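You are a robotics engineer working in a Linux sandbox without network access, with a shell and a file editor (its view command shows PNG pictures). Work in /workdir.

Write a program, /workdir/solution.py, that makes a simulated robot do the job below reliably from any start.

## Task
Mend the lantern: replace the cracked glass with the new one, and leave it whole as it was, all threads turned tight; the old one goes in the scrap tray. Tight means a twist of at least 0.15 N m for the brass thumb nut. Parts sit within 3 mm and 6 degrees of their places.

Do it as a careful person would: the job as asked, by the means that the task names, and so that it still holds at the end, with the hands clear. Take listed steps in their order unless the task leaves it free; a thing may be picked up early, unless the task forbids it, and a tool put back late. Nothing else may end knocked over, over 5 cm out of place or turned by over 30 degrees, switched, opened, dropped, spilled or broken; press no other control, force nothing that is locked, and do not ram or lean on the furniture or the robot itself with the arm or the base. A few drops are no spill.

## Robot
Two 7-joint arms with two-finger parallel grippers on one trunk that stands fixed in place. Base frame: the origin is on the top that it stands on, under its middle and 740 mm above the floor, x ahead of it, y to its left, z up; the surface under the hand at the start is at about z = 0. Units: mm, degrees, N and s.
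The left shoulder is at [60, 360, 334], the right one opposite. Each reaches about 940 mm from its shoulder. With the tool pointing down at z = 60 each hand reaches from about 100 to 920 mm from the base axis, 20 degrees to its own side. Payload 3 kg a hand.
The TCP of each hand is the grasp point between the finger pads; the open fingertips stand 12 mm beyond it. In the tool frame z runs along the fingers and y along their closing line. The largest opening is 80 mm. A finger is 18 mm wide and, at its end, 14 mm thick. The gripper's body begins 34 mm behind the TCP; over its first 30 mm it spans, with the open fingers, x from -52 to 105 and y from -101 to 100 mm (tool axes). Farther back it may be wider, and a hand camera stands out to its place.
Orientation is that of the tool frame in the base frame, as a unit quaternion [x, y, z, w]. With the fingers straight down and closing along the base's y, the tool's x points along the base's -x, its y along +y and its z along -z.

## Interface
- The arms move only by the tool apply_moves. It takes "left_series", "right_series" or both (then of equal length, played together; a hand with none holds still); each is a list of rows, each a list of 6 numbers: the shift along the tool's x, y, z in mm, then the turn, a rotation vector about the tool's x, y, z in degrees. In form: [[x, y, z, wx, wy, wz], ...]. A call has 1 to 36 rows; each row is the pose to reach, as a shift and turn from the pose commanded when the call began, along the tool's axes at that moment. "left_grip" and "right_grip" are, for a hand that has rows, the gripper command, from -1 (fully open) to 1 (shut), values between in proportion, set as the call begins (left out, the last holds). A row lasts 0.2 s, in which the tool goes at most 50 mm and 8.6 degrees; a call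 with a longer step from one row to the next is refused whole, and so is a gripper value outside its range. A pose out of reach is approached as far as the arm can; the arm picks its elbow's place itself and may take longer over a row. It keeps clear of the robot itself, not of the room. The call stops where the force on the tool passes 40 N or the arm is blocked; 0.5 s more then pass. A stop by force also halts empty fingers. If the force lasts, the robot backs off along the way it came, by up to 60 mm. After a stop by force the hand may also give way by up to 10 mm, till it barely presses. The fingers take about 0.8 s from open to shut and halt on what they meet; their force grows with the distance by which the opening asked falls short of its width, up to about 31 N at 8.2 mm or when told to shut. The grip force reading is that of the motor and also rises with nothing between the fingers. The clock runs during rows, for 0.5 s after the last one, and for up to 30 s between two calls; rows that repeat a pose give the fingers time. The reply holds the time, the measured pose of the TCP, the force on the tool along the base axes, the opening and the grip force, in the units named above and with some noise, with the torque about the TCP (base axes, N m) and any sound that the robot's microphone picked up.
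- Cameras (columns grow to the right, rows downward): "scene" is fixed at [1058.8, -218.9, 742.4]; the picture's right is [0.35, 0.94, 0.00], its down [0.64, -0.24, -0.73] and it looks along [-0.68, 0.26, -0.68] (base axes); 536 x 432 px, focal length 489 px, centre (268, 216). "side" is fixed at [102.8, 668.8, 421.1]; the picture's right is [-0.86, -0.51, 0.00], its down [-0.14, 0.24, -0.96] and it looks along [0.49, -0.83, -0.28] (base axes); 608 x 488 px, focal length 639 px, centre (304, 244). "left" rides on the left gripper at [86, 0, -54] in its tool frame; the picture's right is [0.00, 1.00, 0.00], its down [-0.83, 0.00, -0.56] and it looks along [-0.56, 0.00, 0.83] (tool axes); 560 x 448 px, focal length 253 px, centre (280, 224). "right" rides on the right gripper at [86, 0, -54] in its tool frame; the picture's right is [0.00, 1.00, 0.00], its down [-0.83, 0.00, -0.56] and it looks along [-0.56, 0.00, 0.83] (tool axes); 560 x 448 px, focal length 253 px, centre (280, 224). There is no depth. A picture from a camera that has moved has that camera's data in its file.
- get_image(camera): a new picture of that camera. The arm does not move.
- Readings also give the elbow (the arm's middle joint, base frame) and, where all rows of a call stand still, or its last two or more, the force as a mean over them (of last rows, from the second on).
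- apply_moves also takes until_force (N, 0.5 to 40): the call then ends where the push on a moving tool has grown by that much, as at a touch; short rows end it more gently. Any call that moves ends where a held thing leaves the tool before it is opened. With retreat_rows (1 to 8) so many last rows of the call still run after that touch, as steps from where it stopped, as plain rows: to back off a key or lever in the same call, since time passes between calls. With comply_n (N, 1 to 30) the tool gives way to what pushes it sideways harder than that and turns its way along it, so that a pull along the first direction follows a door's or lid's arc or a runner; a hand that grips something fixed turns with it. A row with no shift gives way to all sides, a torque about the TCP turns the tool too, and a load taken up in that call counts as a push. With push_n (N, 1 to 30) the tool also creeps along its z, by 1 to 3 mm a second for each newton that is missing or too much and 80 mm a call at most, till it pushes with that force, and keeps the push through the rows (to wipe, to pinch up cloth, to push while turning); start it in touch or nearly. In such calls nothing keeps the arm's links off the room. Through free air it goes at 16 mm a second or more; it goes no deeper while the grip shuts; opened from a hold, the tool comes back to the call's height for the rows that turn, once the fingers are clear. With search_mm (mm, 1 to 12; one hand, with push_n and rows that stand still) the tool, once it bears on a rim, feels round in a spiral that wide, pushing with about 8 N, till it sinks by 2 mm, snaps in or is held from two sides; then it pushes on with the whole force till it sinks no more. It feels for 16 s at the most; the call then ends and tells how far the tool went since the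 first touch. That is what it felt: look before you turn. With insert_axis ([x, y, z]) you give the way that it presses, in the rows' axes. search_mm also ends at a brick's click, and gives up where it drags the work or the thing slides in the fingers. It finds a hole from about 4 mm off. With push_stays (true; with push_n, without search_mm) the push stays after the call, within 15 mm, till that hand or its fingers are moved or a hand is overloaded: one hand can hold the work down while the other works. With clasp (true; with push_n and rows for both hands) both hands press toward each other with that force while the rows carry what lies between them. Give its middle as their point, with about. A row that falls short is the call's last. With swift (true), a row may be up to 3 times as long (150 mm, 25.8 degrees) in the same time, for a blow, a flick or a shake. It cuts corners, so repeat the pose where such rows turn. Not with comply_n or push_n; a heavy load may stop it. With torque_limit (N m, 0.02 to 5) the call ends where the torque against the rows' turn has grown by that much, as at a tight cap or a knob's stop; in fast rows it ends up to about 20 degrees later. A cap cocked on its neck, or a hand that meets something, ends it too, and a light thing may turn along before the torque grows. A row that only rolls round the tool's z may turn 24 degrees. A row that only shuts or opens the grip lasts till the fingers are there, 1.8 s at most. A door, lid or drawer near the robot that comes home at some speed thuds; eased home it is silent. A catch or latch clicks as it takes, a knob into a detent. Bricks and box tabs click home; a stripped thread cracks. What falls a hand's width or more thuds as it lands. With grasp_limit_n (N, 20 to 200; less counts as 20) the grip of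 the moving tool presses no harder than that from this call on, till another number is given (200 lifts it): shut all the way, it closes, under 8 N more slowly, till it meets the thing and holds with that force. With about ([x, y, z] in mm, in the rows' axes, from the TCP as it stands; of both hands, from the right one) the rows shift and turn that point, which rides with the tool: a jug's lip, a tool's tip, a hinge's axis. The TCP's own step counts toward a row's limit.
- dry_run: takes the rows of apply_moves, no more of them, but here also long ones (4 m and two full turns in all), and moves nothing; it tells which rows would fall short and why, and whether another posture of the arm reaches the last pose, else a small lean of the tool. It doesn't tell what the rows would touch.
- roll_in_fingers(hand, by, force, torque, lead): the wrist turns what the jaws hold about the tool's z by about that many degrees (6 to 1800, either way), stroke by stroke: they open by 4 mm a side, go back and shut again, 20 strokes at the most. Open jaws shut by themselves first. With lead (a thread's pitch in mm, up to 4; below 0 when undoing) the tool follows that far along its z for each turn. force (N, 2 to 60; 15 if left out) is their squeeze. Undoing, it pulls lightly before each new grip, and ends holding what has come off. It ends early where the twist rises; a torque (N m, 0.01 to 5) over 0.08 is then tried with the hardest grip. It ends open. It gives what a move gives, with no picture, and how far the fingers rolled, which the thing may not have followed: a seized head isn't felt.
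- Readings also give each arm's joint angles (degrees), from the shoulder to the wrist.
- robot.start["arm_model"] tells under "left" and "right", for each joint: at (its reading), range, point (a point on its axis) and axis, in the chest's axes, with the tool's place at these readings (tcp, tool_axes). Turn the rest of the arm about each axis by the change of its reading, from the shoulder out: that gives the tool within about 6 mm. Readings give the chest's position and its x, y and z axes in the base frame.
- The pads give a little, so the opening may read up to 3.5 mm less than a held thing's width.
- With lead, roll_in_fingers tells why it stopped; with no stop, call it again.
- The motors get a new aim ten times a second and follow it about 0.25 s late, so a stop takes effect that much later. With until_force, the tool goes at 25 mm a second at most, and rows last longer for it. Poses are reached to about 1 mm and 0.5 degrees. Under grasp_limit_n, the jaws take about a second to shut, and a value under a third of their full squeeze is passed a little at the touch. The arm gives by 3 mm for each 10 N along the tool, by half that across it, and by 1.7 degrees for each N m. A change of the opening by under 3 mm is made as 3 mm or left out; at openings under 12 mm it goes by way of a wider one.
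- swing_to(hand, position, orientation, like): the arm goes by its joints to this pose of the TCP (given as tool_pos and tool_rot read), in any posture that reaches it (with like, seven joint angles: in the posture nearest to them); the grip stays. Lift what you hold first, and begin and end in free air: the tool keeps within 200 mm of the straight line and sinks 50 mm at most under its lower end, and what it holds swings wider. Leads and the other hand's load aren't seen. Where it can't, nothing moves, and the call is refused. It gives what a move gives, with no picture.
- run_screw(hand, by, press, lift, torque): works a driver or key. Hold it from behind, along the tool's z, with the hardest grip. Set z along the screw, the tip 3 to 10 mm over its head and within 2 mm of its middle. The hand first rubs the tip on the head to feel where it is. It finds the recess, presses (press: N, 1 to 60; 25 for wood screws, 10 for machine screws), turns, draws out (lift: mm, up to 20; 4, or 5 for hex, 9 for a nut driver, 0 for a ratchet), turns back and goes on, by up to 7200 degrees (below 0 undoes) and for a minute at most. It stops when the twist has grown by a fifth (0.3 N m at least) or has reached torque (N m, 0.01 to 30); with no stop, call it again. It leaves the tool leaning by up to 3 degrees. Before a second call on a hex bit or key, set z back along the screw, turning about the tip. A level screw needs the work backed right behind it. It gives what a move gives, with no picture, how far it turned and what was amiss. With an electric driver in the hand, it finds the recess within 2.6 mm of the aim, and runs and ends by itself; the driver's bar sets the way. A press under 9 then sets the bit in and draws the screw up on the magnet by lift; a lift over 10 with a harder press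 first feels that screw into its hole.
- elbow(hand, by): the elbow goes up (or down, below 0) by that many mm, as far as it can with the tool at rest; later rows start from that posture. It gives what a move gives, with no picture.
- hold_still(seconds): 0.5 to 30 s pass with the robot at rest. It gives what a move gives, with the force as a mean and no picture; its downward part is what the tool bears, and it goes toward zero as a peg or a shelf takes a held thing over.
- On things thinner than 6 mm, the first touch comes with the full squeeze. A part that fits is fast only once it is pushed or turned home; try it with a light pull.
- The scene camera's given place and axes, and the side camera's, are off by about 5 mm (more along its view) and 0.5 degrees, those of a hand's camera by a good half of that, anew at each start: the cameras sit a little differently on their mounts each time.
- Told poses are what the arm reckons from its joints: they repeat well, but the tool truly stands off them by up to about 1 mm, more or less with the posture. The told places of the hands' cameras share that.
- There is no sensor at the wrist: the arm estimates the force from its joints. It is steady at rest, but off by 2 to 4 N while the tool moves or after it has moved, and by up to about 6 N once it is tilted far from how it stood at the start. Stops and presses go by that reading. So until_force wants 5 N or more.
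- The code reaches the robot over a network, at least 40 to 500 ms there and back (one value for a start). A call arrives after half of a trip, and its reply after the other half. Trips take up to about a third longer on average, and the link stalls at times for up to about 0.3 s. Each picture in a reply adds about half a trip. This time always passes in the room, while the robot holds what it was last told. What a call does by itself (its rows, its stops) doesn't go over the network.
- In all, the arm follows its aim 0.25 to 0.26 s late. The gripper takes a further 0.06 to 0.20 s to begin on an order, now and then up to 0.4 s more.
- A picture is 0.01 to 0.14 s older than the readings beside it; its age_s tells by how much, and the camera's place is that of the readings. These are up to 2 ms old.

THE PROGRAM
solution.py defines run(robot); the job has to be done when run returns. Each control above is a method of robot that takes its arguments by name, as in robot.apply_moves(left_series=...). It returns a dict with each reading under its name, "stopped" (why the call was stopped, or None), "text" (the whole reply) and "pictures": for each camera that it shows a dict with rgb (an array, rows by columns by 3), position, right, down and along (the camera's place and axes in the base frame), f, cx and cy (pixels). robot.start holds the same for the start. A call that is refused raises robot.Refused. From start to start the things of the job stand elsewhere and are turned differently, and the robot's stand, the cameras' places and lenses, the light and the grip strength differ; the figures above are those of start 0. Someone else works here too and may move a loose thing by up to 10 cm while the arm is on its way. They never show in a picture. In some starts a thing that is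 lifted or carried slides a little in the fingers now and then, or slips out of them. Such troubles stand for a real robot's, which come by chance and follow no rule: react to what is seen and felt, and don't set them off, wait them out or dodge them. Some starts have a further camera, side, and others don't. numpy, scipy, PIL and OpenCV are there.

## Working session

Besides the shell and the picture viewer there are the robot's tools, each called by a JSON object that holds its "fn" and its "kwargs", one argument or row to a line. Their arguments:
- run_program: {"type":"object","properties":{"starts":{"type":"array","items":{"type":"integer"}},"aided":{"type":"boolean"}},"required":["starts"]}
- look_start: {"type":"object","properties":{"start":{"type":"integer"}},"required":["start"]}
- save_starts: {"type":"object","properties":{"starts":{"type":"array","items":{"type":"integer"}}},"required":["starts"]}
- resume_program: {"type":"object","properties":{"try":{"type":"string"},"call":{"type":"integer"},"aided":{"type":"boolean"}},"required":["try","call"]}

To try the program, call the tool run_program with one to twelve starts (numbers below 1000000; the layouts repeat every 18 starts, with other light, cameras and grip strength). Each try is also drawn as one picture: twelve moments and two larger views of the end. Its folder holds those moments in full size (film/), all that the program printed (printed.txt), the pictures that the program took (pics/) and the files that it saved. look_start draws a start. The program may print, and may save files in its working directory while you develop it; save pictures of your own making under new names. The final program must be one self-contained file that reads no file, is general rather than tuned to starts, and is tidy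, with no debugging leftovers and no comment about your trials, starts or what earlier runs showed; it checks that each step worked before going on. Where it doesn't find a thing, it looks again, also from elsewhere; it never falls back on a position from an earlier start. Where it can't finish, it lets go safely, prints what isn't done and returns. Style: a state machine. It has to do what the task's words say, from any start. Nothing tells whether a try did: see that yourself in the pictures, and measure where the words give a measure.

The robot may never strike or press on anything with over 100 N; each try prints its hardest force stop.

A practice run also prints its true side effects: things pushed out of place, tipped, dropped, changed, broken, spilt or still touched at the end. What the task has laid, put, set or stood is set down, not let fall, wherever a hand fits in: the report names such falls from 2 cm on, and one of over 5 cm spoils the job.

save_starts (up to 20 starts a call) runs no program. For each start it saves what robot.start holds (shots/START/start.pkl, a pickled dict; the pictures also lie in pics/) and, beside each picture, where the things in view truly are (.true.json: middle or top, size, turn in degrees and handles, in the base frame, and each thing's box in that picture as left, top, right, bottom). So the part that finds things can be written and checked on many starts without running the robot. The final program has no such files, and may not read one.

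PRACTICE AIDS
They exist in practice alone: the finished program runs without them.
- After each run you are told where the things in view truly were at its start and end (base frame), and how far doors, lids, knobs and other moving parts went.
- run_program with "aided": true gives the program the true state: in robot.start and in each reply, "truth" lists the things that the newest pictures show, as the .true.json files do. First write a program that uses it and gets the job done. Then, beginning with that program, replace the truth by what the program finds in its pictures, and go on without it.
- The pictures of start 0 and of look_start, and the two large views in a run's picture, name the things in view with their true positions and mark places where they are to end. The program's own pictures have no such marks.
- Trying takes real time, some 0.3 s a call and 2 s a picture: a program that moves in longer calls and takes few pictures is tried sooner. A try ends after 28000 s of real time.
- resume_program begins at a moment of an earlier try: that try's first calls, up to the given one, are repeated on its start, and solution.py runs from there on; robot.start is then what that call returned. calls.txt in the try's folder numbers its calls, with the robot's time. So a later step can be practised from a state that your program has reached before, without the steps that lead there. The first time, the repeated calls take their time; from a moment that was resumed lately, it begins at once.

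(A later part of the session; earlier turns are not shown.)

View /tmp/tr.png

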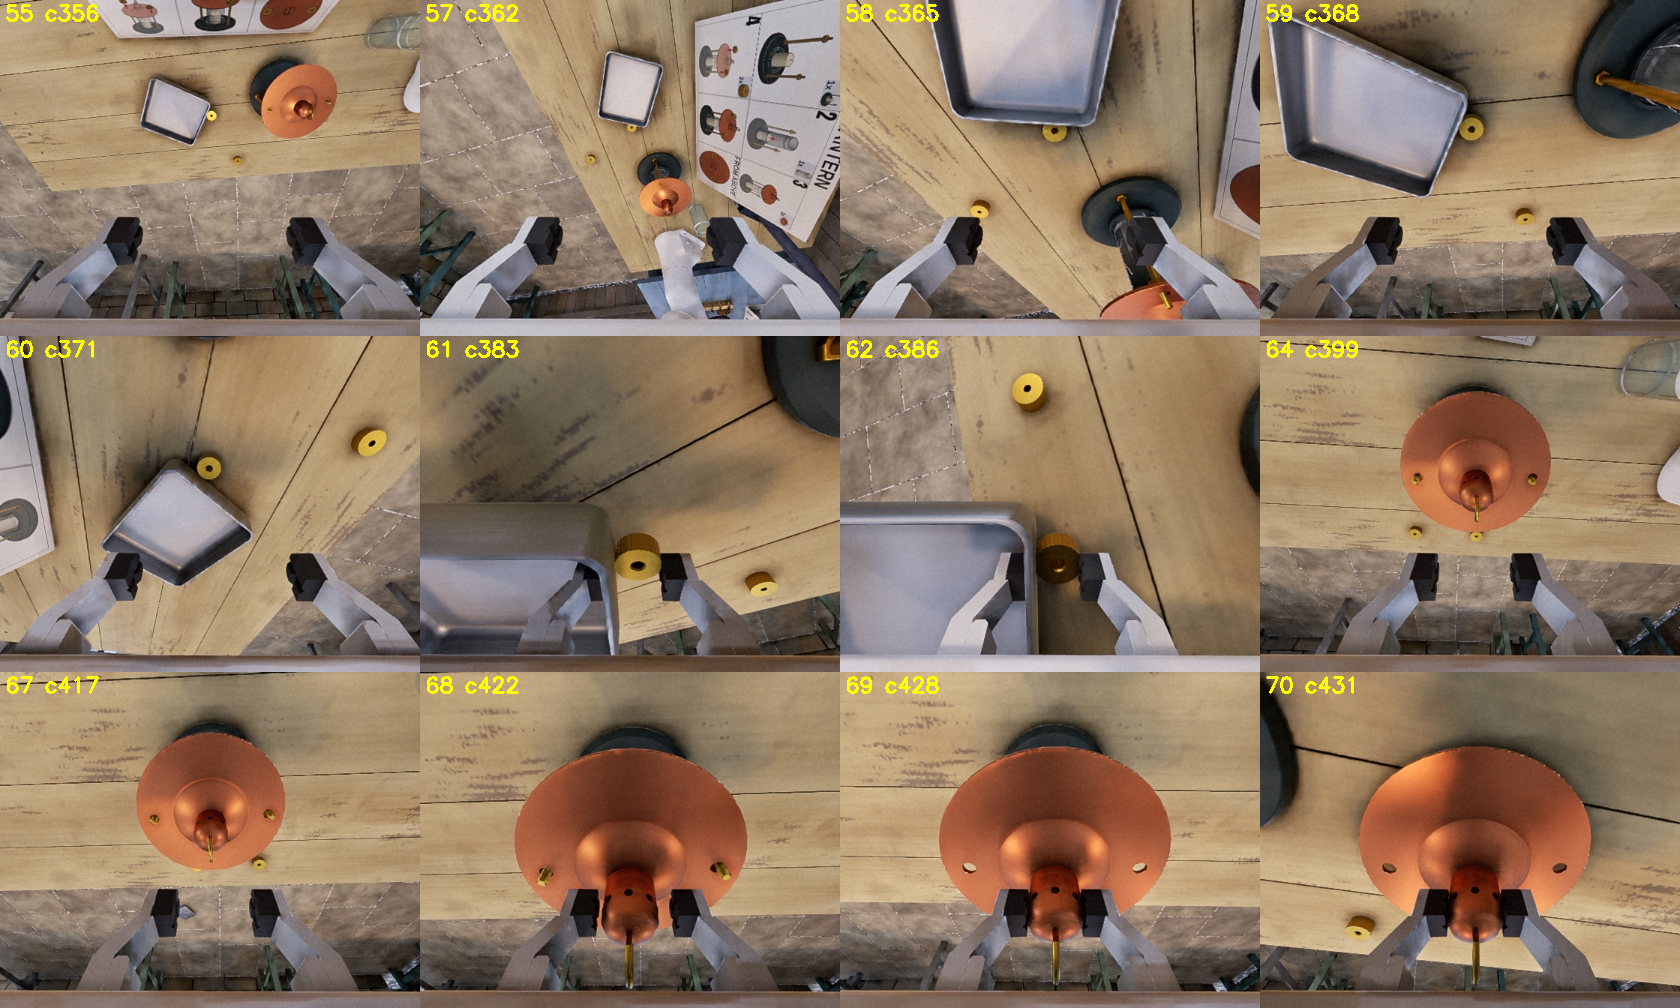

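```bash
cd /workdir; cat dev/p4_place.py
```

```text
# ---------------------------------------------------------------------------------- the parts

class Where(Enum):
    """On the table a part stands upright; astray it lies anyhow, or on something."""
    LANTERN, HAND, TABLE, TRAY, ASTRAY, LOST = range(6)


class Part:
    """A loose part.  tiers are its radii up to given heights over its body; grip is the TCP's height over its underside.

    held is its pose in the tool's frame, and span its width between the pads.  It is askew when it needs
    a new grip before it can be fitted.
    """

    def __init__(self, name, shape, body, tiers, seat, grip, width, opening):
        self.name, self.shape, self.body, self.seat = name, shape, body, np.array(seat, float)
        tiers = [(body.radius, z) for z in np.linspace(0, body.height, 2 + int(body.height / 35))] + tiers
        self.discs = np.array([(0, 0, z, radius) for radius, z in tiers])
        self.radius, self.height = body.radius, tiers[-1][1]
        self.grip, self.width, self.span, self.opening = grip, width, width, opening
        self.where, self.pose, self.held, self.askew, self.tight = Where.LANTERN, None, None, False, False

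    def fits(self, opening):
        return abs(opening - self.span) < 4.5

    def lose(self, place):
        self.where, self.pose, self.span = Where.LOST, Pose.upright(at_height(place, 0)), self.width

    def middle(self, pose):
        return pose(self.body.height / 2 * UP)

    def flipped(self, pose):
        """The pose with the body in the same place, but the other way up."""
        return pose.backed(-self.body.height).turned((180, 0, 0))

    def blocks(self, pose):
        lows, highs = lowered(pose, self.discs), lowered(pose, self.discs * (1, 1, 1, -1))
        return [post(low, low[3], high[2], high[2] - lows[:, 2].min()) for low, high in zip(lows, highs)]

    def clouds(self, pose):
        return [pose(np.r_[ring(radius + 2, -1, 16), ring(radius + 2, top + 1, 16)]) for _, _, top, radius in self.discs]


def make_nut(end):
    return Part("nut", NUT, NUT_BODY, [], (end * ROD_OFFSET, 0, NUT_SEAT), 15.0, 23.5, 44.0)


def make_roof():
    tiers = [(35.0, 7.0), (28.0, 11.5), (21.0, 16.0), (CHIMNEY_R, CHIMNEY_TOP), (10.0, ROOF_H)]
    return Part("roof", ROOF, ROOF_BODY, tiers, (0, 0, COLLAR_TOP), 38.0, 27.7, 60.0)


def make_glass(name, body):
    return Part(name, GLASS, body, [], (0, 0, FOOT_H), 97.0, 55.0, 80.0)


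# ---------------------------------------------------------------------------------- the workplace

class Workplace:
    """The robot and what it knows of the table: where things are, how to see them and how to get there."""

    def __init__(self, robot):
        self.robot, self.readings = robot, dict(robot.start)
        self.arms = [Arm(robot, self.readings, side) for side in ("right", "left")]
        self.fixed = {name: Camera() for name in ("scene", "side") if name in robot.start["pictures"]}
        self.main = self.arms[0]
        self.nuts, self.roof = [make_nut(1), make_nut(-1)], make_roof()
        self.old, self.new = make_glass("cracked glass", OLD_BODY), make_glass("new glass", NEW_BODY)
        self.new.where = Where.LOST
        self.parts = self.nuts + [self.roof, self.old, self.new]
        self.lantern = self.tray = self.leaflet = self.table = None

    def other(self, arm):
        return self.arms[1 - self.arms.index(arm)]

    def seat_of(self, part):
        return Pose.upright(self.lantern(part.seat), self.lantern.yaw)

    def pose_of(self, part):
        return self.seat_of(part) if part.where is Where.LANTERN else part.pose

    def blocks(self, without=()):
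        """All that a hand must keep clear of.  without names parts, "lantern" or "tray"."""
        blocks = [post((0, 0), 60.0, 135.0)] + [post(arm.shoulder, 85.0, 100.0) for arm in self.arms]
        if self.leaflet:
            blocks += leaflet_blocks(self.leaflet)
        if self.tray and "tray" not in without:
            corners = self.tray(np.array([(-1, -1, 0), (1, -1, 0), (1, 1, 0), (-1, 1, 0)]) * (*TRAY_SIZE, 0) / 2)
            blocks += [wall(corners[i - 1], corners[i], 5.0, TRAY_H) for i in range(4)]
        if self.lantern and "lantern" not in without:
            blocks += [post(self.lantern.place, radius, top)
                       for radius, top in ((FOOT_R, FOOT_H), (SEAT_R, SEAT_TOP), (CANDLE_R, CANDLE_TOP))]
            blocks += [post(self.lantern(nut.seat), *size)
                       for nut in self.nuts for size in ((COLLAR_R, COLLAR_TOP, 15.0), (ROD_R, ROD_TOP))]
        for part in self.parts:
            inside = part.where is Where.LANTERN and ("lantern" in without or not self.lantern)
            if part not in without and not inside and part.where not in (Where.HAND, Where.LOST):
                blocks += part.blocks(self.pose_of(part))
        return blocks

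    def free_spots(self, part, arms, blocks):
        """Places on bare table where a part can stand, in range of the given arms: the best first, well apart.

        Good places are near the lantern, roomy, far from the table's edge, off the ways that the glasses go,
        and not beyond the tray.
        """
        places = grid(self.lantern.place, 540.0, 12.0)
        places = places[self.table.bare(places[:, None] + ring(part.radius + 8, 0, 12)).all(-1) & (places[:, 0] > 60)]
        for arm in self.arms:
            distance = length(places - at_height(arm.shoulder, 0))
            places = places[(distance > 320) & (distance < 715) if arm in arms else distance > 270]
        discs, to_edge = level_discs(places, part.radius), self.table.edge_distance(places) - part.radius
        ends = [self.tray] + [self.new.pose] * (self.new.where is Where.TABLE)
        ways = [wall(self.lantern.place, at_height(end.place, 0), GLASS_R, 1.0) for end in ends]
        to_tray = length(np.linspace(self.lantern.place, places, 20) - self.tray.place).min(0)
        cost = (length(places - self.lantern.place) - 1.5 * to_edge.clip(0, 100) - 1.5 * to_edge.clip(0, 60)
                + 60 * (lift_needed(discs, ways, 14.0) > 0) + 150 * (to_tray < 110)
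                + sum(45 * (lift_needed(discs, blocks, room) > 0) for room in (30, 50)))
        fine = (to_edge > 25) & (lift_needed(discs, blocks, 14.0) < 0)
        places, spots = places[fine][np.argsort(cost[fine])], []
        while len(places):
            spots.append(places[0])
            places = places[length(places - places[0]) > 40]
        return spots

    # ------------------------------------------------------------------ getting there

    def arms_for(self, *places):
        """Both arms: first the one that serves the places better, the earlier ones counting more."""
        return sorted([self.main, self.other(self.main)], key=lambda arm: [not arm.serves(place) for place in places])

    def try_go(self, arm, choices, opening=None):
        """Moves to the first pose of the first choice (a list of poses) that the arm can do all of."""
        def cost(path):
            places = np.array([pose.place for pose in path])
            near_edge = (100 - self.table.edge_distance(places)).clip(0) / 25 if arm.load else 0
            return (1 + places[:, 2] / 150 + near_edge).sum()

        blocks = self.blocks()
        arm.raise_elbow()
        for poses in choices:
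            path = arm.plan(poses, blocks, arm.opening if opening is None else opening, cost)
            if path:
                arm.play(path, opening)
                arm.raise_elbow()
                return poses
        return None

    def go(self, arm, choices, opening=None):
        """As try_go, but with the other arm making room."""
        for _ in self.making_room(arm, choices[0][0].place) if choices else ():
            poses = self.try_go(arm, choices, opening)
            if poses:
                return poses
        raise Trouble(f"the {arm.side} arm finds no way")

    def making_room(self, arm, place):
        """Yields each time that the other arm has left a place to this one, in one way after another."""
        other = self.other(arm)
        if other.parked:
            yield
        for parking in other.parkings(place):
            if self.park(other, parking):
                yield

    def park(self, arm, parking):
        """Parks an arm, once the other has backed away from its shoulder.  Tells whether it moved."""
        if arm.parked and length(arm.parked.place - parking.place) < 30:
            return False
        other = self.other(arm)
        for room in (340, 520):
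            if arm.polar(other.aim.place)[0] < room:
                toward, z = other.polar(other.aim.place)[1], other.aim.place[2]
                places = [other.out_at(420.0, toward + swing * other.outward, z) for swing in range(0, 91, 15)]
                poses = [Pose(place, turn(swing * UP) @ other.aim.axes)
                         for place in places if arm.polar(place)[0] > room and place[0] > 120 for swing in (0, -50, 50)]
                lifted = [pose.raised(max(self.lift_for(other, pose), 0.0)) for pose in poses]
                self.try_go(other, [[pose] for pose in sorted(lifted, key=lambda pose: pose.place[2] // 100)])
            try:
                self.rise_clear(arm)
                arm.park(parking)
                return True
            except Trouble as trouble:
                print(f"PARK: {trouble}")
        return False

    def rise_clear(self, arm):
        """Takes a hand up to where it can swing freely: straight, or else outward and turning."""
        top = at_height(arm.aim.place, max(arm.aim.place[2], 380.0))
        way = line(arm.aim, Pose(top, arm.aim.axes), 36.0)
        if arm.reaches(way) == len(way):
            arm.play(way + way[-1:])
        elif not self.try_go(arm, [[Pose.downward(arm.kept_out(top), yaw)] for yaw in self.yaws_at(arm, top)[::3]]):
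            raise Trouble(f"the {arm.side} arm cannot rise")

    def lift_for(self, arm, pose):
        """How far a hand would have to rise from a pose to be well clear of everything."""
        return lift_needed(arm.discs(pose, arm.WIDE), self.blocks(), arm.MARGIN)

    def yaws_at(self, arm, place):
        """All yaws of the hand at a place, the easiest first."""
        yaws = arm.polar(place)[1] + np.arange(-180.0, 180.0, 12.0)
        return sorted(yaws, key=lambda yaw: abs(wrap(yaw - arm.aim.yaw)) + abs(arm.roll(Pose.downward(place, yaw)) + 20))

    def clear_choices(self, arm, poses, opening, distance, blocks, slim=False):
        """For those poses at which the hand is clear: a pose to come from, and the pose.  The roomiest come first.

        A load comes from above, an empty hand along its fingers; either from that distance at least.
        With slim, the last stretch has no room to spare for the forearm's sway.
        """
        choices, everything = {22.0: [], 12.0: [], 5.0: [], 2.0: []}, self.blocks()
        for pose in filter(arm.spans, poses):
            if lift_needed(arm.discs(pose, opening, slim=slim), blocks, min(choices), under=True) >= 0:
                continue
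            way = [(pose.raised if arm.load else pose.backed)(by) for by in np.arange(0, distance + 200, 25.0)]
            discs = np.array([arm.discs(stop, opening, slim=slim) for stop in way])
            for start in range(int(np.ceil(distance / 25.0)), len(way)):
                if lift_needed(arm.discs(way[start], opening), everything, 10.0) < 0:
                    margins = [margin for margin in choices if (lift_needed(discs[:start], blocks, margin, under=True) < 0).all()]
                    if margins and arm.spans(way[start]):
                        choices[max(margins)].append([way[start], pose])
                    break
        return sum(choices.values(), [])

    # ------------------------------------------------------------------ looking

    def view(self, name):
        picture = self.robot.get_image(camera=name)["pictures"][name]
        limbs = [MAST] + [limb for arm in self.arms for limb in arm.limbs(arm.side != name)]
        for arm in self.arms:
            if arm.side == name:
                load = arm.load.clouds(arm.pose * arm.load.held) if arm.load else ()
                return View(picture, arm.camera, limbs, arm.pose, arm.opening, load)
        return View(picture, self.fixed[name], limbs)

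    def look_round(self, arm, centre, stands, swings, screens=()):
        """Views of a place from up to three sides.  stands are heights and distances to stand back, the best first.

        screens are solids of the lantern that must not hide the place.
        """
        def usable(pose):
            hiding = screens and hidden(self.lantern.inverse()([centre]), self.lantern.inverse()(pose(arm.EYE)), screens)[0]
            return self.lift_for(arm, pose) < 0 and not hiding
        views = []
        for _ in self.making_room(arm, centre):
            for swing in swings:
                yaws = arm.polar(centre)[1] + swing + np.array([0, -25, 25])
                poses = [Pose.downward(arm.kept_out(at_height(centre, z) - back * heading(yaw)), yaw)
                         for z, back in stands for yaw in yaws]
                if len(views) < 3 and self.try_go(arm, [[pose] for pose in filter(usable, poses)], arm.WIDE):
                    views.append(self.view(arm.side))
            if len(views) > 1:
                break
        if arm.camera.wood is None:
            learn_wood(views, centre)
        return views

    def overview(self, arm, centre):
        return self.look_round(arm, centre, ((450, 120), (420, 220), (400, 0)), (0, -80, 80))

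    def close_views(self, arm, centre, z, screens=()):
        swings = (70, 0, -70) + (130, -130) * bool(screens)
        return self.look_round(arm, centre, ((z, 0), (z + 50, 0), (z + 50, 90), (z + 130, 130)), swings, screens)

    def calibrate(self, arm, shape, pose, freedom, z, more_views=()):
        """Learns how a hand's camera sits on its mount, from views round a thing; gives the thing's pose, or None."""
        self.park(self.other(arm), self.other(arm).parkings(pose.place)[0])
        views = self.close_views(arm, pose.place, z)
        result = fit(views + list(more_views), shape, pose, freedom, 12.0, arm.camera) if len(views) > 1 else None
        return result.pose if result and result.good else None

    def lantern_shape(self):
        heights = [nut.seat[2] if nut.where is Where.LANTERN else None for nut in self.nuts]
        return lantern_shape(self.roof.where is Where.LANTERN, heights, Where.LANTERN in (self.old.where, self.new.where))

    def refit_lantern(self, views, reach):
        """Brings the lantern's pose up to date, and tells whether the views show it."""
        result = fit(views, self.lantern_shape(), self.lantern, STANDING_TURNED)
        if not result.good:
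            place = (find_lantern if self.roof.where is Where.LANTERN else find_foot)(views, self.lantern.place, reach)[0].place
            turns = [Pose.upright(place, self.lantern.yaw + swing) for swing in range(-48, 49, 6)]
            result = best_fit(views, self.lantern_shape(), turns, STANDING_TURNED, 12.0)
        if result.good:
            self.lantern = result.pose
        return result.good

    def measure_lantern(self, view):
        """Brings the lantern's pose up to date, and gives how far it was off."""
        before = self.lantern
        if not self.refit_lantern([view], 130.0):
            raise OutOfSight("the lantern is not where it was")
        return max(length(self.lantern(nut.seat) - before(nut.seat)) for nut in self.nuts)

    def turn_about(self, nut, view):
        """How far the lantern has turned about a nut's rod; brings its pose up to date."""
        rod, shape = at_height(self.lantern(nut.seat), 0), self.lantern_shape()
        foot = shape._replace(edges=shape.edges[:1], enough=0.5)

        def swung(angle):
            return Pose.upright(rod, angle) * self.lantern.shifted(-rod)
        result = fit([view], foot, self.lantern, STANDING)
        if not result.good:
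            result = best_fit([view], foot, [swung(angle) for angle in range(-80, 81, 8)], STANDING)
        if not result.good or abs(length(result.pose.place - rod) - ROD_OFFSET) > 4.0:
            raise Trouble("the lantern has moved")
        angle = float(wrap(bearing(result.pose.place - rod) - bearing(self.lantern.place - rod)))
        self.lantern = swung(angle)
        return angle

    def find_tray(self, views, centre, reach):
        """Looks for the tray, and tells whether the views show it."""
        blocks = self.blocks(["tray", self.old])

        def allowed(places):
            return (self.table.edge_distance(places) > 0) & (lift_needed(level_discs(places, 55.0), blocks, 0.0) < 0)
        pose, score = find_tray(views, centre, reach, allowed)
        if score > 0.3:
            self.tray = pose
        return score > 0.3

    def apart_from_twin(self, part, middles):
        """Whether places are off that of the other part that looks like this one."""
        twins = [other.middle(self.pose_of(other)) for other in self.parts
                 if other is not part and other.shape is part.shape and other.where not in (Where.HAND, Where.LOST)]
        return np.all([length((middles - twin)[..., :2]) > 1.7 * part.radius for twin in twins], axis=0)

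    def guesses(self, part, views, centre, reach, standing=False, ruled_out=()):
        """Where a part may be, going by some views: up to three poses with their scores, the best first."""
        blocks = self.blocks([part])

        def allowed(middles):
            free = lift_needed(level_discs(middles, 0.0), blocks, 0.0) < part.radius / 4
            fresh = np.all([length(middles - place) > 0.6 * part.radius + 10 for place in ruled_out], axis=0)
            return free & fresh & self.apart_from_twin(part, middles)
        places = grid(centre, reach, part.body.step)
        places = places[self.table.edge_distance(places) > 0]
        if not views or not len(places):
            return []
        supports = lift_needed(level_discs(places, part.radius), blocks, 0.0).clip(0, ROD_TOP)
        return [found for found in find_body(views, part.body, places, supports, allowed, standing) if found[1] > 0.15][:3]

    def match(self, part, views, pose, freedom):
        """Fits a part's outline to views, from a rough pose.  A level roof's turn is told by its holes."""
        if part is not self.roof:
            return fit(views, part.shape, pose, freedom, 7.0)
        rim = fit(views, ROOF_RIM, pose, freedom, 16.0)
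        if rim.pose.tilt > 12.0 or not rim.good:
            return rim
        turns = [rim.pose.turned(yaw * UP) for yaw in np.arange(0.0, 180.0, 7.5)]
        return best_fit(views, ROOF, turns, freedom[:5] + (20,), 6.0)

    def likeliest(self, part, results):
        """The pose of the best of some fits of a part, or None if none is good."""
        good = [result for result in results if result.good and self.apart_from_twin(part, part.middle(result.pose))]
        return max(good, key=lambda result: result.support).pose if good else None

    def find_standing(self, part, views, centre, reach):
        """The pose in which views show a part standing at the centre's height, or None."""
        for guess, _ in self.guesses(part, views, centre, reach, standing=True):
            pose = self.likeliest(part, [self.match(part, views, guess.raised(centre[2]), STANDING)])
            if pose:
                return pose
        return None

    def measure(self, arm, part):
        """Brings a standing part's pose up to date from where the hand is, and gives how far it was off."""
        view, before = self.view(arm.side), self.pose_of(part)
        if part.where is Where.LANTERN:
            return self.measure_lantern(view)
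        result = fit([view], part.shape, before, STANDING_TURNED if part is self.roof else STANDING, 6.0)
        pose = self.likeliest(part, [result]) or self.find_standing(part, [view], before.place, 130.0)
        if not pose:
            part.lose(before.place)
            raise Trouble(f"the {part.name} does not stand where it should")
        swing = wrap(2 * (pose.yaw - before.yaw)) / 2 if part is self.roof else 0.0
        part.pose = Pose.upright(pose.place, before.yaw + swing)
        return length(pose.place - before.place)

    def lying_in_tray(self):
        """Poses of a glass that lies in the tray."""
        return [self.tray.turned(yaw * UP) * Pose((along - GLASS_H / 2, across, TRAY_FLOOR + GLASS_R), turn((0, 90, 0)))
                for yaw in (0, 90) for along in (-12, 0, 12) for across in range(-42, 43, 14)]

    def examine(self, arm, part, guess):
        """Takes a close look at where a part seems to be.  Gives its pose, or None."""
        middle = part.middle(guess)
        beside = part in self.nuts and middle[2] < COLLAR_TOP and SEAT_R < length((middle - self.lantern.place)[:2]) < 200
        views = self.close_views(arm, middle, middle[2] + part.radius + 120, self.lantern_shape().solids if beside else ())
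        if len(views) < 2:
            return None
        found = self.guesses(part, views, middle, 50.0)
        poses = [guess] + [pose for pose, _ in found + self.guesses(part, views, middle, 50.0, standing=True)[:1]]
        if part in self.nuts:
            pose = self.match_nut(part, views, poses, [UP], UPRIGHT)
            if found and not pose:
                pose = self.match_nut(part, views, poses[1:2], unit(ring(1, 1, 8)), ANYHOW)
            if found and not pose and found[0][1] > 0.65:
                pose = poses[1]
            return pose and self.nut_way_up(arm, part, views, pose)
        if part is not self.roof:
            poses += [Pose.tipped(middle, unit(guess.axes[:, 2] + 0.18 * lean)).backed(GLASS_H / 2) for lean in ring(1, 0, 6)]
            poses += self.lying_in_tray() if length((middle - self.tray.place)[:2]) < 90 else []
        pose = self.likeliest(part, [self.match(part, views, pose, ANYHOW) for pose in poses])
        return self.roof_way_up(views, pose) if pose and part is self.roof else pose

    def match_nut(self, nut, views, poses, axes, freedom):
        """The best fit of a nut with either face up, from the middles of some poses and from some axes; or None."""
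        return self.likeliest(nut, [fit(views, face, Pose.tipped(nut.middle(pose), axis).backed(NUT_H / 2), freedom)
                                    for pose, axis, face in product(poses, axes, (NUT, NUT_UNDERSIDE))])

    def nut_way_up(self, arm, nut, views, pose):
        """A nut's pose, or that flipped: its underside is the face with the wider hole."""
        middle, flipped, against = nut.middle(pose), nut.flipped(pose), 0.0
        if pose.tilt > 60:
            swing = bearing(pose.axes[:, 2]) - arm.polar(middle)[1]
            stands = [(middle[2] + rise, back) for rise, back in ((35, 0), (70, 20), (130, 70))]
            views = self.look_round(arm, middle, stands, (swing, swing + 180))
        for view, (way, sign) in product(views, ((pose, 1), (flipped, -1))):
            if unit(view.eye().place - middle) @ way.axes[:, 2] > 0.45:
                face = max((fit([view], shape, way, ANYHOW) for shape in (NUT, NUT_UNDERSIDE)), key=lambda result: result.support)
                against += sign * (face.support > 0.4) * (hole_radius(view, face.pose) - NUT_HOLE_R - 0.23)
        return flipped if against > 0 else pose

    def roof_way_up(self, views, pose):
        """The roof's pose, or that flipped: whichever has its chimney where views show one, or else resting on the table."""
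        flipped = self.roof.flipped(pose)
        shown = [share(views, "is copper", way(np.outer((26, 32, 38, 44), UP)))[0] for way in (pose, flipped)]
        ring_height = flipped(ROOF_H * UP)[2]
        return flipped if ring_height > -10 and shown[1] - shown[0] > (-0.3 if ring_height < 22 else 0.3) else pose

    def note(self, part, pose):
        """Notes where a part has been found."""
        off_seat = pose.place - self.lantern(part.seat)
        ends = self.tray.inverse()(pose([np.zeros(3), part.height * UP]))
        part.where, part.pose = Where.ASTRAY, pose
        if part is self.old and (abs(ends[:, :2]) < np.array(TRAY_SIZE) / 2).all() and ends[:, 2].min() < TRAY_H:
            part.where = Where.TRAY
        elif pose.tilt < 3.0 and length(off_seat[:2]) < 4.0 and abs(off_seat[2]) < 3.0:
            part.where = Where.LANTERN
        elif pose.tilt < 3.0 and pose.place[2] < 2.5:
            part.where, part.pose = Where.TABLE, Pose.upright(at_height(pose.place, 0), pose.yaw)

    def measure_load(self, arm, view):
        """Brings the pose of what a hand holds up to date; it may have slid down and swung between the pads.

        One view hardly tells a nut that has slid down from one that has slid sideways: down is taken as likelier.
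        """
        part, view = arm.load, view.showing_load()
        freedom = (1, 6, 6, 6, 0.5, 6) if part is self.roof else (0.5 if part in self.nuts else 6, 0.5, 6, 0, 6, 0)
        slides = [Pose((0, 0, part.grip / 14 * down), turn((0, swing, 0))) for down in (0, 1, 2) for swing in range(-30, 31, 6)]
        result = fit([view], part.shape, view.tool * part.held, freedom, 5.0)
        if result.support < part.shape.enough + 0.2:
            other = best_fit([view], part.shape, [view.tool * slide * part.held for slide in slides], freedom, 5.0)
            result = other if other.support > result.support + 0.1 else result
        if result.good and part.held.tilt > 110:
            part.held = view.tool.inverse() * result.pose
        off_grip = length(part.held(part.grip * UP))
        part.askew = part.askew or not result.good or part.held.tilt < 175.5 or off_grip > 5.0
```

```bash
cd /workdir; cat dev/p3_arm.py
```

```text
# ---------------------------------------------------------------------------------- clearance

# What stands in the room: a rectangle widened by a radius.  Its top rises from front to back; it is so deep under that.
Block = namedtuple("Block", "pose half_x half_y radius front back deep", defaults=[1000.0])


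def post(place, radius, top, deep=1000.0):
    return Block(Pose.upright(at_height(place, 0)), 0.0, 0.0, radius, top, top, deep)


def wall(start, end, radius, top):
    pose = Pose.upright(at_height((start + end) / 2, 0), bearing(end - start))
    return Block(pose, length(end - start) / 2, 0.0, radius, top, top)


def leaflet_blocks(pose):
    """The leaning sheet, and the space between its ribs: under it and behind it."""
    width, depth, height = LEAFLET_SIZE
    behind = pose * Pose.upright((0, depth / 2 + RIB_BACK / 2, 0), 180.0)
    return [Block(pose, width / 2, depth / 2, 12.0, 10.0, height, 35.0),
            Block(pose, RIB_OFFSET, depth / 2, 12.0, 10.0, height),
            Block(behind, RIB_OFFSET, RIB_BACK / 2, 8.0, 10.0, height / 2)]


def level_discs(places, radius):
    return np.c_[places, np.full(len(places), radius)][:, None]


def lowered(pose, discs):
    """Discs (x, y, z, radius) that lie across a pose's z, as level ones that reach as low."""
    sag = discs[:, 3:] * np.sin(np.radians(pose.tilt))
    return np.c_[pose(discs[:, :3]) - sag * UP, discs[:, 3]]


def lift_needed(discs, blocks, margin, under=False):
    """How far level discs must rise to clear the blocks; below 0 where they do.  With under, small ones may pass beneath."""
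    floor = np.full(discs.shape[:-1], -1000.0)
    reach = discs[..., 3] + margin
    for block in blocks:
        local, ends = block.pose.inverse()(discs[..., :3]), (-block.half_y, block.half_y + 1e-3)
        near = length((abs(local[..., :2]) - [block.half_x, block.half_y]).clip(0)) < block.radius + reach
        if under:
            bottom = np.interp(local[..., 1] - reach, ends, (block.front, block.back)) - block.deep
            near &= (discs[..., 2] + 35.0 > bottom) | (discs[..., 3] > 40.0)
        floor = np.where(near, np.maximum(floor, np.interp(local[..., 1] + reach, ends, (block.front, block.back))), floor)
    return (floor + 0.6 * margin - discs[..., 2]).max(-1)


# The hand as discs in the tool's frame: body, back, camera and wrist.
HAND = np.array([(x, y, -34, 18) for x in (-14, 14) for y in np.linspace(-84, 84, 8)]
                + [(-36, -10, -41, 16), (-36, 10, -41, 16)]
                + [(48, 0, -34, 22), (74, 0, -34, 22), (88, 0, -46, 22), (80, 0, -70, 26)]
                + [(x, y, z, 26) for x in (-22, 22) for y in (-76, -25, 25, 76) for z in (-75, -120)] + [(0, 0, -165, 50)], float)


def fingers(opening):
    return np.array([(x, side * (opening / 2 + out), z, radius) for side in (-1, 1)
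                     for x, out, z, radius in ((-2.5, 7, 12, 7.5), (2.5, 7, 12, 7.5), (0, 17, -10, 14))])


def off_table(pose, opening):
    return lowered(pose, fingers(opening))[:, 2].min() > 1.5 and lowered(pose, HAND)[:, 2].min() > 8.0


# ---------------------------------------------------------------------------------- the arms

class Trouble(Exception):
    """A step did not work."""


class OutOfSight(Trouble):
    """The lantern or the tray has to be looked for again."""


def line(start, end, step, turn_step=7.5):
    """Poses along the straight way from a pose (left out) to another."""
    shift = end.place - start.place
    rotation = Rotation.from_matrix(end.axes @ start.axes.T).as_rotvec(degrees=True)
    count = int(max(length(shift) / step, length(rotation) / turn_step)) + 1
    return [Pose(start.place + t * shift, turn(t * rotation) @ start.axes) for t in np.arange(1, count + 1) / count]


class Arm:
    """One arm with its hand and camera.  The aim is the pose last commanded."""
    UPPER_ARM, FOREARM, WRIST_BACK, WRIST_UP, EYE = 326.6, 392.8, 88.0, 207.0, (86.0, 0.0, -54.0)
    MAX_ROWS, WIDE, MARGIN, SLIDE, CRUISE = 36, 80.0, 14.0, 9.0, 260.0
    DETOURS = ((0, 0), (-90, 0), (90, 0), (0, -90), (0, 90), (-180, 0), (0, -180), (0, 180))

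    def __init__(self, robot, readings, side):
        self.robot, self.readings, self.side = robot, readings, side
        self.outward = 1.0 if side == "left" else -1.0
        model = readings["arm_model"][side]
        self.shoulder = Pose(readings["chest position"], np.array(readings["chest axes"]).T)(model["point"][1])
        self.roll_range = model["range"][6]
        self.camera, self.aim, self.load, self.parked = Camera(), self.pose, None, None
        self.aside = self.polar(self.aim.place)[1] + 20 * self.outward

    def reading(self, name):
        return np.array(self.readings[f"{self.side}_{name}"], float)

    @property
    def pose(self):
        return Pose(self.reading("tool_pos"), Rotation.from_quat(self.reading("tool_rot")).as_matrix())

    @property
    def opening(self):
        return float(self.reading("grip_width"))

    def polar(self, place):
        """Distance and direction of a place from the shoulder, seen from above."""
        offset = at_height(place, 0) - at_height(self.shoulder, 0)
        return float(length(offset)), float(bearing(offset))

    def out_at(self, distance, direction, z):
        return at_height(self.shoulder + distance * heading(direction), z)

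    def kept_out(self, place):
        """A place, moved out from the shoulder so far that the elbow does not go back, where no camera sees the room."""
        distance, direction = self.polar(place)
        return self.out_at(max(distance, np.interp(place[2], (150, 240, 450), (320, 380, 450))), direction, place[2])

    def roll(self, pose):
        """About what the last joint reads at a pose."""
        middle = np.mean(self.roll_range)
        return middle + wrap(self.outward * (pose.yaw - self.polar(pose.place)[1]) - middle)

    def wrist(self, pose):
        """About where the forearm ends: behind the hand, and set off toward the shoulder."""
        up, back = -pose.axes[:, 2], -heading(self.polar(pose.place)[1])
        return pose.place + self.WRIST_UP * up + self.WRIST_BACK * (back - (back @ up) / (1 + up[2]) * (up + UP))

    def spans(self, pose, slack=0.0):
        """Whether a pose lies in the arm's range, the rest of the robot left aside.  Poses on the way get some slack."""
        spare = max(3.0, (180.0 - pose.tilt - slack) / 2)
        return (self.polar(pose.place)[0] > 270 - 2 * slack
                and 220 - slack < length(self.wrist(pose) - self.shoulder) < 700 + slack
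                and self.roll_range[0] + spare < self.roll(pose) < self.roll_range[1] - spare)

    def serves(self, place):
        return 290 < self.polar(place)[0] < 750

    def limbs(self, whole):
        """The arm's fixed column or all of it, as it hides things in pictures."""
        foot, elbow, wrist = at_height(self.shoulder, 40), self.reading("elbow"), self.wrist(self.pose)
        limbs = [(foot - [30, 0, 0], foot, 95), (at_height(foot, 100), self.shoulder, 80)]
        if whole:
            limbs += [(self.shoulder, elbow, 80), (elbow, wrist, 70), (wrist, self.pose([0, 0, -60]), 90)]
        return limbs

    def discs(self, pose, opening, slide=0.0, slim=False):
        """The underside of hand, forearm and load at a pose, if the load slides down by so much."""
        wrist = self.wrist(pose)
        span = length(self.shoulder - wrist)
        along = (self.shoulder - wrist) / span
        across = (UP - along * along[2]) / length(along[:2])
        cosine = np.clip((self.FOREARM ** 2 + span ** 2 - self.UPPER_ARM ** 2) / (2 * self.FOREARM * span), -1, 1)
        forearm, sideways = cosine * along + np.sqrt(1 - cosine ** 2) * across, np.cross(along, across)
        limb = [wrist + out * forearm + aside * sideways - 62 * UP
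                for out in np.linspace(0, self.FOREARM, 6) for aside in ((-75, 0, 75) if out < 170 and not slim else (0,))]
        discs = [lowered(pose, np.r_[fingers(opening), HAND]), level_discs(limb, 55.0)[:, 0]]
        if self.load:
            discs.append(lowered((pose * self.load.held).raised(-slide), self.load.discs))
        return np.concatenate(discs)

    def rows(self, poses):
        rows, last = [], np.zeros(3)
        for pose in poses:
            step = self.aim.inverse() * pose
            rotation = Rotation.from_matrix(step.axes).as_rotvec(degrees=True)
            other_way = rotation * (1 - 360.0 / max(length(rotation), 1e-9))
            last = min(rotation, other_way, key=lambda way: length(way - last))
            rows.append([round(float(value), 3) + 0.0 for value in np.r_[step.place, last]])
        return rows

    def call(self, control, **arguments):
        try:
            reply = getattr(self.robot, control)(**arguments)
        except self.robot.Refused as refusal:
            raise Trouble(f"{control} was refused: {refusal}") from refusal
        self.readings.update(reply)
        return reply

    def reaches(self, poses):
        """How many of the poses, one after the other, the robot itself finds in reach and clear of its body."""
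        try:
            text = self.robot.dry_run(**{f"{self.side}_series": self.rows(poses)})["text"]
        except self.robot.Refused:
            return 0
        short = re.search(r"fall short: row (\d+)", text)
        return len(poses) if "every row is in reach" in text else int(short[1]) - 1 if short else 0

    def play(self, poses, opening=None, **options):
        """Sends the tool through poses.  Tells whether a limit given in the options ended the move."""
        self.parked, feeling = None, bool(options)
        if opening is not None:
            options[f"{self.side}_grip"] = float(np.clip(1 - 2 * opening / self.WIDE, -1, 1))
        for first in range(0, len(poses), self.MAX_ROWS):
            batch = poses[first:first + self.MAX_ROWS]
            reply = self.call("apply_moves", **{f"{self.side}_series": self.rows(batch)}, **options)
            astray = length(self.pose.place - batch[-1].place) > 8.0
            self.aim = self.pose if reply["stopped"] or astray or "push_n" in options else batch[-1]
            slipped = "left the tool" in str(reply["stopped"])
            if self.load and (slipped or not self.load.fits(self.opening)):
                part, self.load = self.load, None
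                part.lose(self.pose.place)
                raise Trouble(f"the {part.name} left the fingers")
            if reply["stopped"] and feeling and not slipped:
                return True
            if reply["stopped"] or (astray and not feeling):
                raise Trouble(f"the {self.side} arm did not get there: {reply['stopped'] or 'out of reach'}")
        return False

    def grip(self, opening):
        self.play([self.aim], opening)

    def move(self, goal, step=25.0):
        self.play(line(self.aim, goal, step) + [goal])

    def settle(self, goal):
        """Moves to a pose in free air, and corrects for what the arm falls short."""
        for _ in range(3):
            self.aim = self.pose
            self.move(goal, 15.0)
            if length(self.pose.place - goal.place) < 0.35:
                break

    def feel_to(self, goal, step, force):
        """Moves to a pose unless it meets something, and tells whether it did."""
        return self.play(line(self.aim, goal, step), until_force=force)

    def feel(self, rise, step, force):
        return self.feel_to(self.aim.raised(rise), step, force)

    def rolled(self, yaw, step=23.5):
        """Poses that only roll the hand from its aim to a yaw."""
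        angle = wrap(self.aim.yaw - yaw)
        count = int(abs(angle) / step) + 1
        return [self.aim.turned(angle * t * UP) for t in np.arange(1, count + 1) / count]

    def route(self, goal, blocks, opening, detour, rolling):
        """Poses from the aim to a goal: round the shoulder, and over the blocks with a margin.

        The detour goes outward and sideways; rolling is the stretch of the way in which the hand rolls.
        A load is carried no higher than it has to be; an empty hand keeps over the height of loose parts if it can,
        but one that leans rises only as it comes upright.
        """
        start, step = self.aim, 15.0 if self.load else 36.0
        (r0, a0), (r1, a1) = self.polar(start.place), self.polar(goal.place)
        roll = self.outward * (self.roll(goal) - self.roll(start))
        leans = [Rotation.from_matrix(Pose.downward(p.place, p.yaw).axes.T @ p.axes).as_rotvec(degrees=True)
                 for p in (start, goal)]
        way = np.hypot(abs(r1 - r0) + np.pi * abs(detour[0]), np.radians(abs(a1 - a0)) * max(r0, r1) + np.pi * abs(detour[1]))
        t = np.linspace(0, 1, int(max(way / step, (abs(a1 - a0 + roll) + length(leans[1] - leans[0])) / 8.0)) + 2)
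        radii = r0 + t * (r1 - r0) + detour[0] * np.sin(np.pi * t)
        angles = a0 + t * (a1 - a0) + np.degrees(detour[1] / max(r0, r1)) * np.sin(np.pi * t)
        yaws = start.yaw + angles - a0 + roll * np.interp(t, rolling, (0, 1))
        level = np.clip(0.0 if self.load else self.CRUISE, *sorted([start.place[2], goal.place[2]]))
        heights = np.minimum(np.linspace(start.place[2] if length(leans[0]) > 15 else level, level, len(t)), level)
        poses = [Pose.downward(self.out_at(radius, angle, z), yaw).turned(lean)
                 for radius, angle, z, yaw, lean in zip(radii, angles, heights, yaws, np.linspace(*leans, len(t)))]
        discs = np.array([self.discs(pose, opening, self.SLIDE) for pose in poses])
        lifts = np.maximum(lift_needed(discs, blocks, self.MARGIN), 8.0 - discs[..., 2].min(-1))
        lifts = ndimage.maximum_filter1d(lifts.clip(0), 3)
        lifts = np.minimum(np.maximum.accumulate(lifts), np.maximum.accumulate(lifts[::-1])[::-1])
        path = [start]
        for pose in [pose.raised(lift) for pose, lift in zip(poses, lifts)] + [goal]:
            rise = pose.place[2] - path[-1].place[2]
            if abs(rise) > 10.0:
                corner = path[-1].raised(rise) if rise > 0 else pose.raised(-rise)
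                path += line(path[-1], corner, 1.3 * step, 8.3) + [corner]
            path += line(path[-1], pose, 1.3 * step, 8.3)
        return path[1:] + [goal]

    def plan(self, poses, blocks, opening, cost):
        """The cheapest way to the first of some poses from which the others can be reached too, or None."""
        if not all(self.spans(pose) for pose in poses):
            return None
        far = length(poses[0].place[:2] - self.aim.place[:2]) > 80
        even = [(detour, (0, 1)) for detour in self.DETOURS[:None if far else 1]]
        uneven = [(detour, rolling) for detour in self.DETOURS[:5] for rolling in ((0, 0.5), (0.5, 1))]
        for ways in (even, uneven):
            paths = [self.route(poses[0], blocks, opening, *way) for way in ways]
            for path in sorted((path for path in paths if all(self.spans(pose, 15.0) for pose in path[2:])), key=cost)[:4]:
                chosen = np.unique(np.linspace(0, len(path) - 1, self.MAX_ROWS - len(poses)).round().astype(int))
                reached = self.reaches([path[i] for i in chosen] + poses)
                if reached >= len(chosen) - 2:
                    return path if reached == len(chosen) + len(poses) else None
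        return None

    def parkings(self, target):
        """Poses in which this arm leaves a place to the other, the best first.  The last is off to its side.

        For a place close by, it stands in line with it: the shoulder's bulges then do not point toward it.
        """
        distance, toward = self.polar(target)
        stands = [(angle, radius, z) for angle, radius, z in ((wrap(toward + 180), 600, 500), (toward, 500, 700))
                  if distance < 300 and -60 < self.outward * angle < 115]
        return [Pose.downward(self.out_at(radius, angle, z), angle) for angle, radius, z in stands + [(self.aside, 430, 400)]]

    def elbow_sway(self):
        """How far the elbow stands beside the upright plane through shoulder and wrist."""
        return float(abs((self.reading("elbow") - self.shoulder) @ unit(np.cross(self.wrist(self.pose) - self.shoulder, UP))))

    def raise_elbow(self):
        """Brings the elbow back up where it has drifted aside: the clearances count on that."""
        if self.elbow_sway() > 110.0:
            with suppress(Trouble):
                self.call("elbow", hand=self.side, by=300.0)

    def park(self, pose):
        posture = [float(-self.outward * pose.yaw), 0.0, 0.0, 100.0, 0.0, 70.0, 0.0]
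        self.call("swing_to", hand=self.side, position=pose.place.tolist(),
                  orientation=Rotation.from_matrix(pose.axes).as_quat().tolist(), like=posture)
        self.aim, self.parked = self.pose, pose
```

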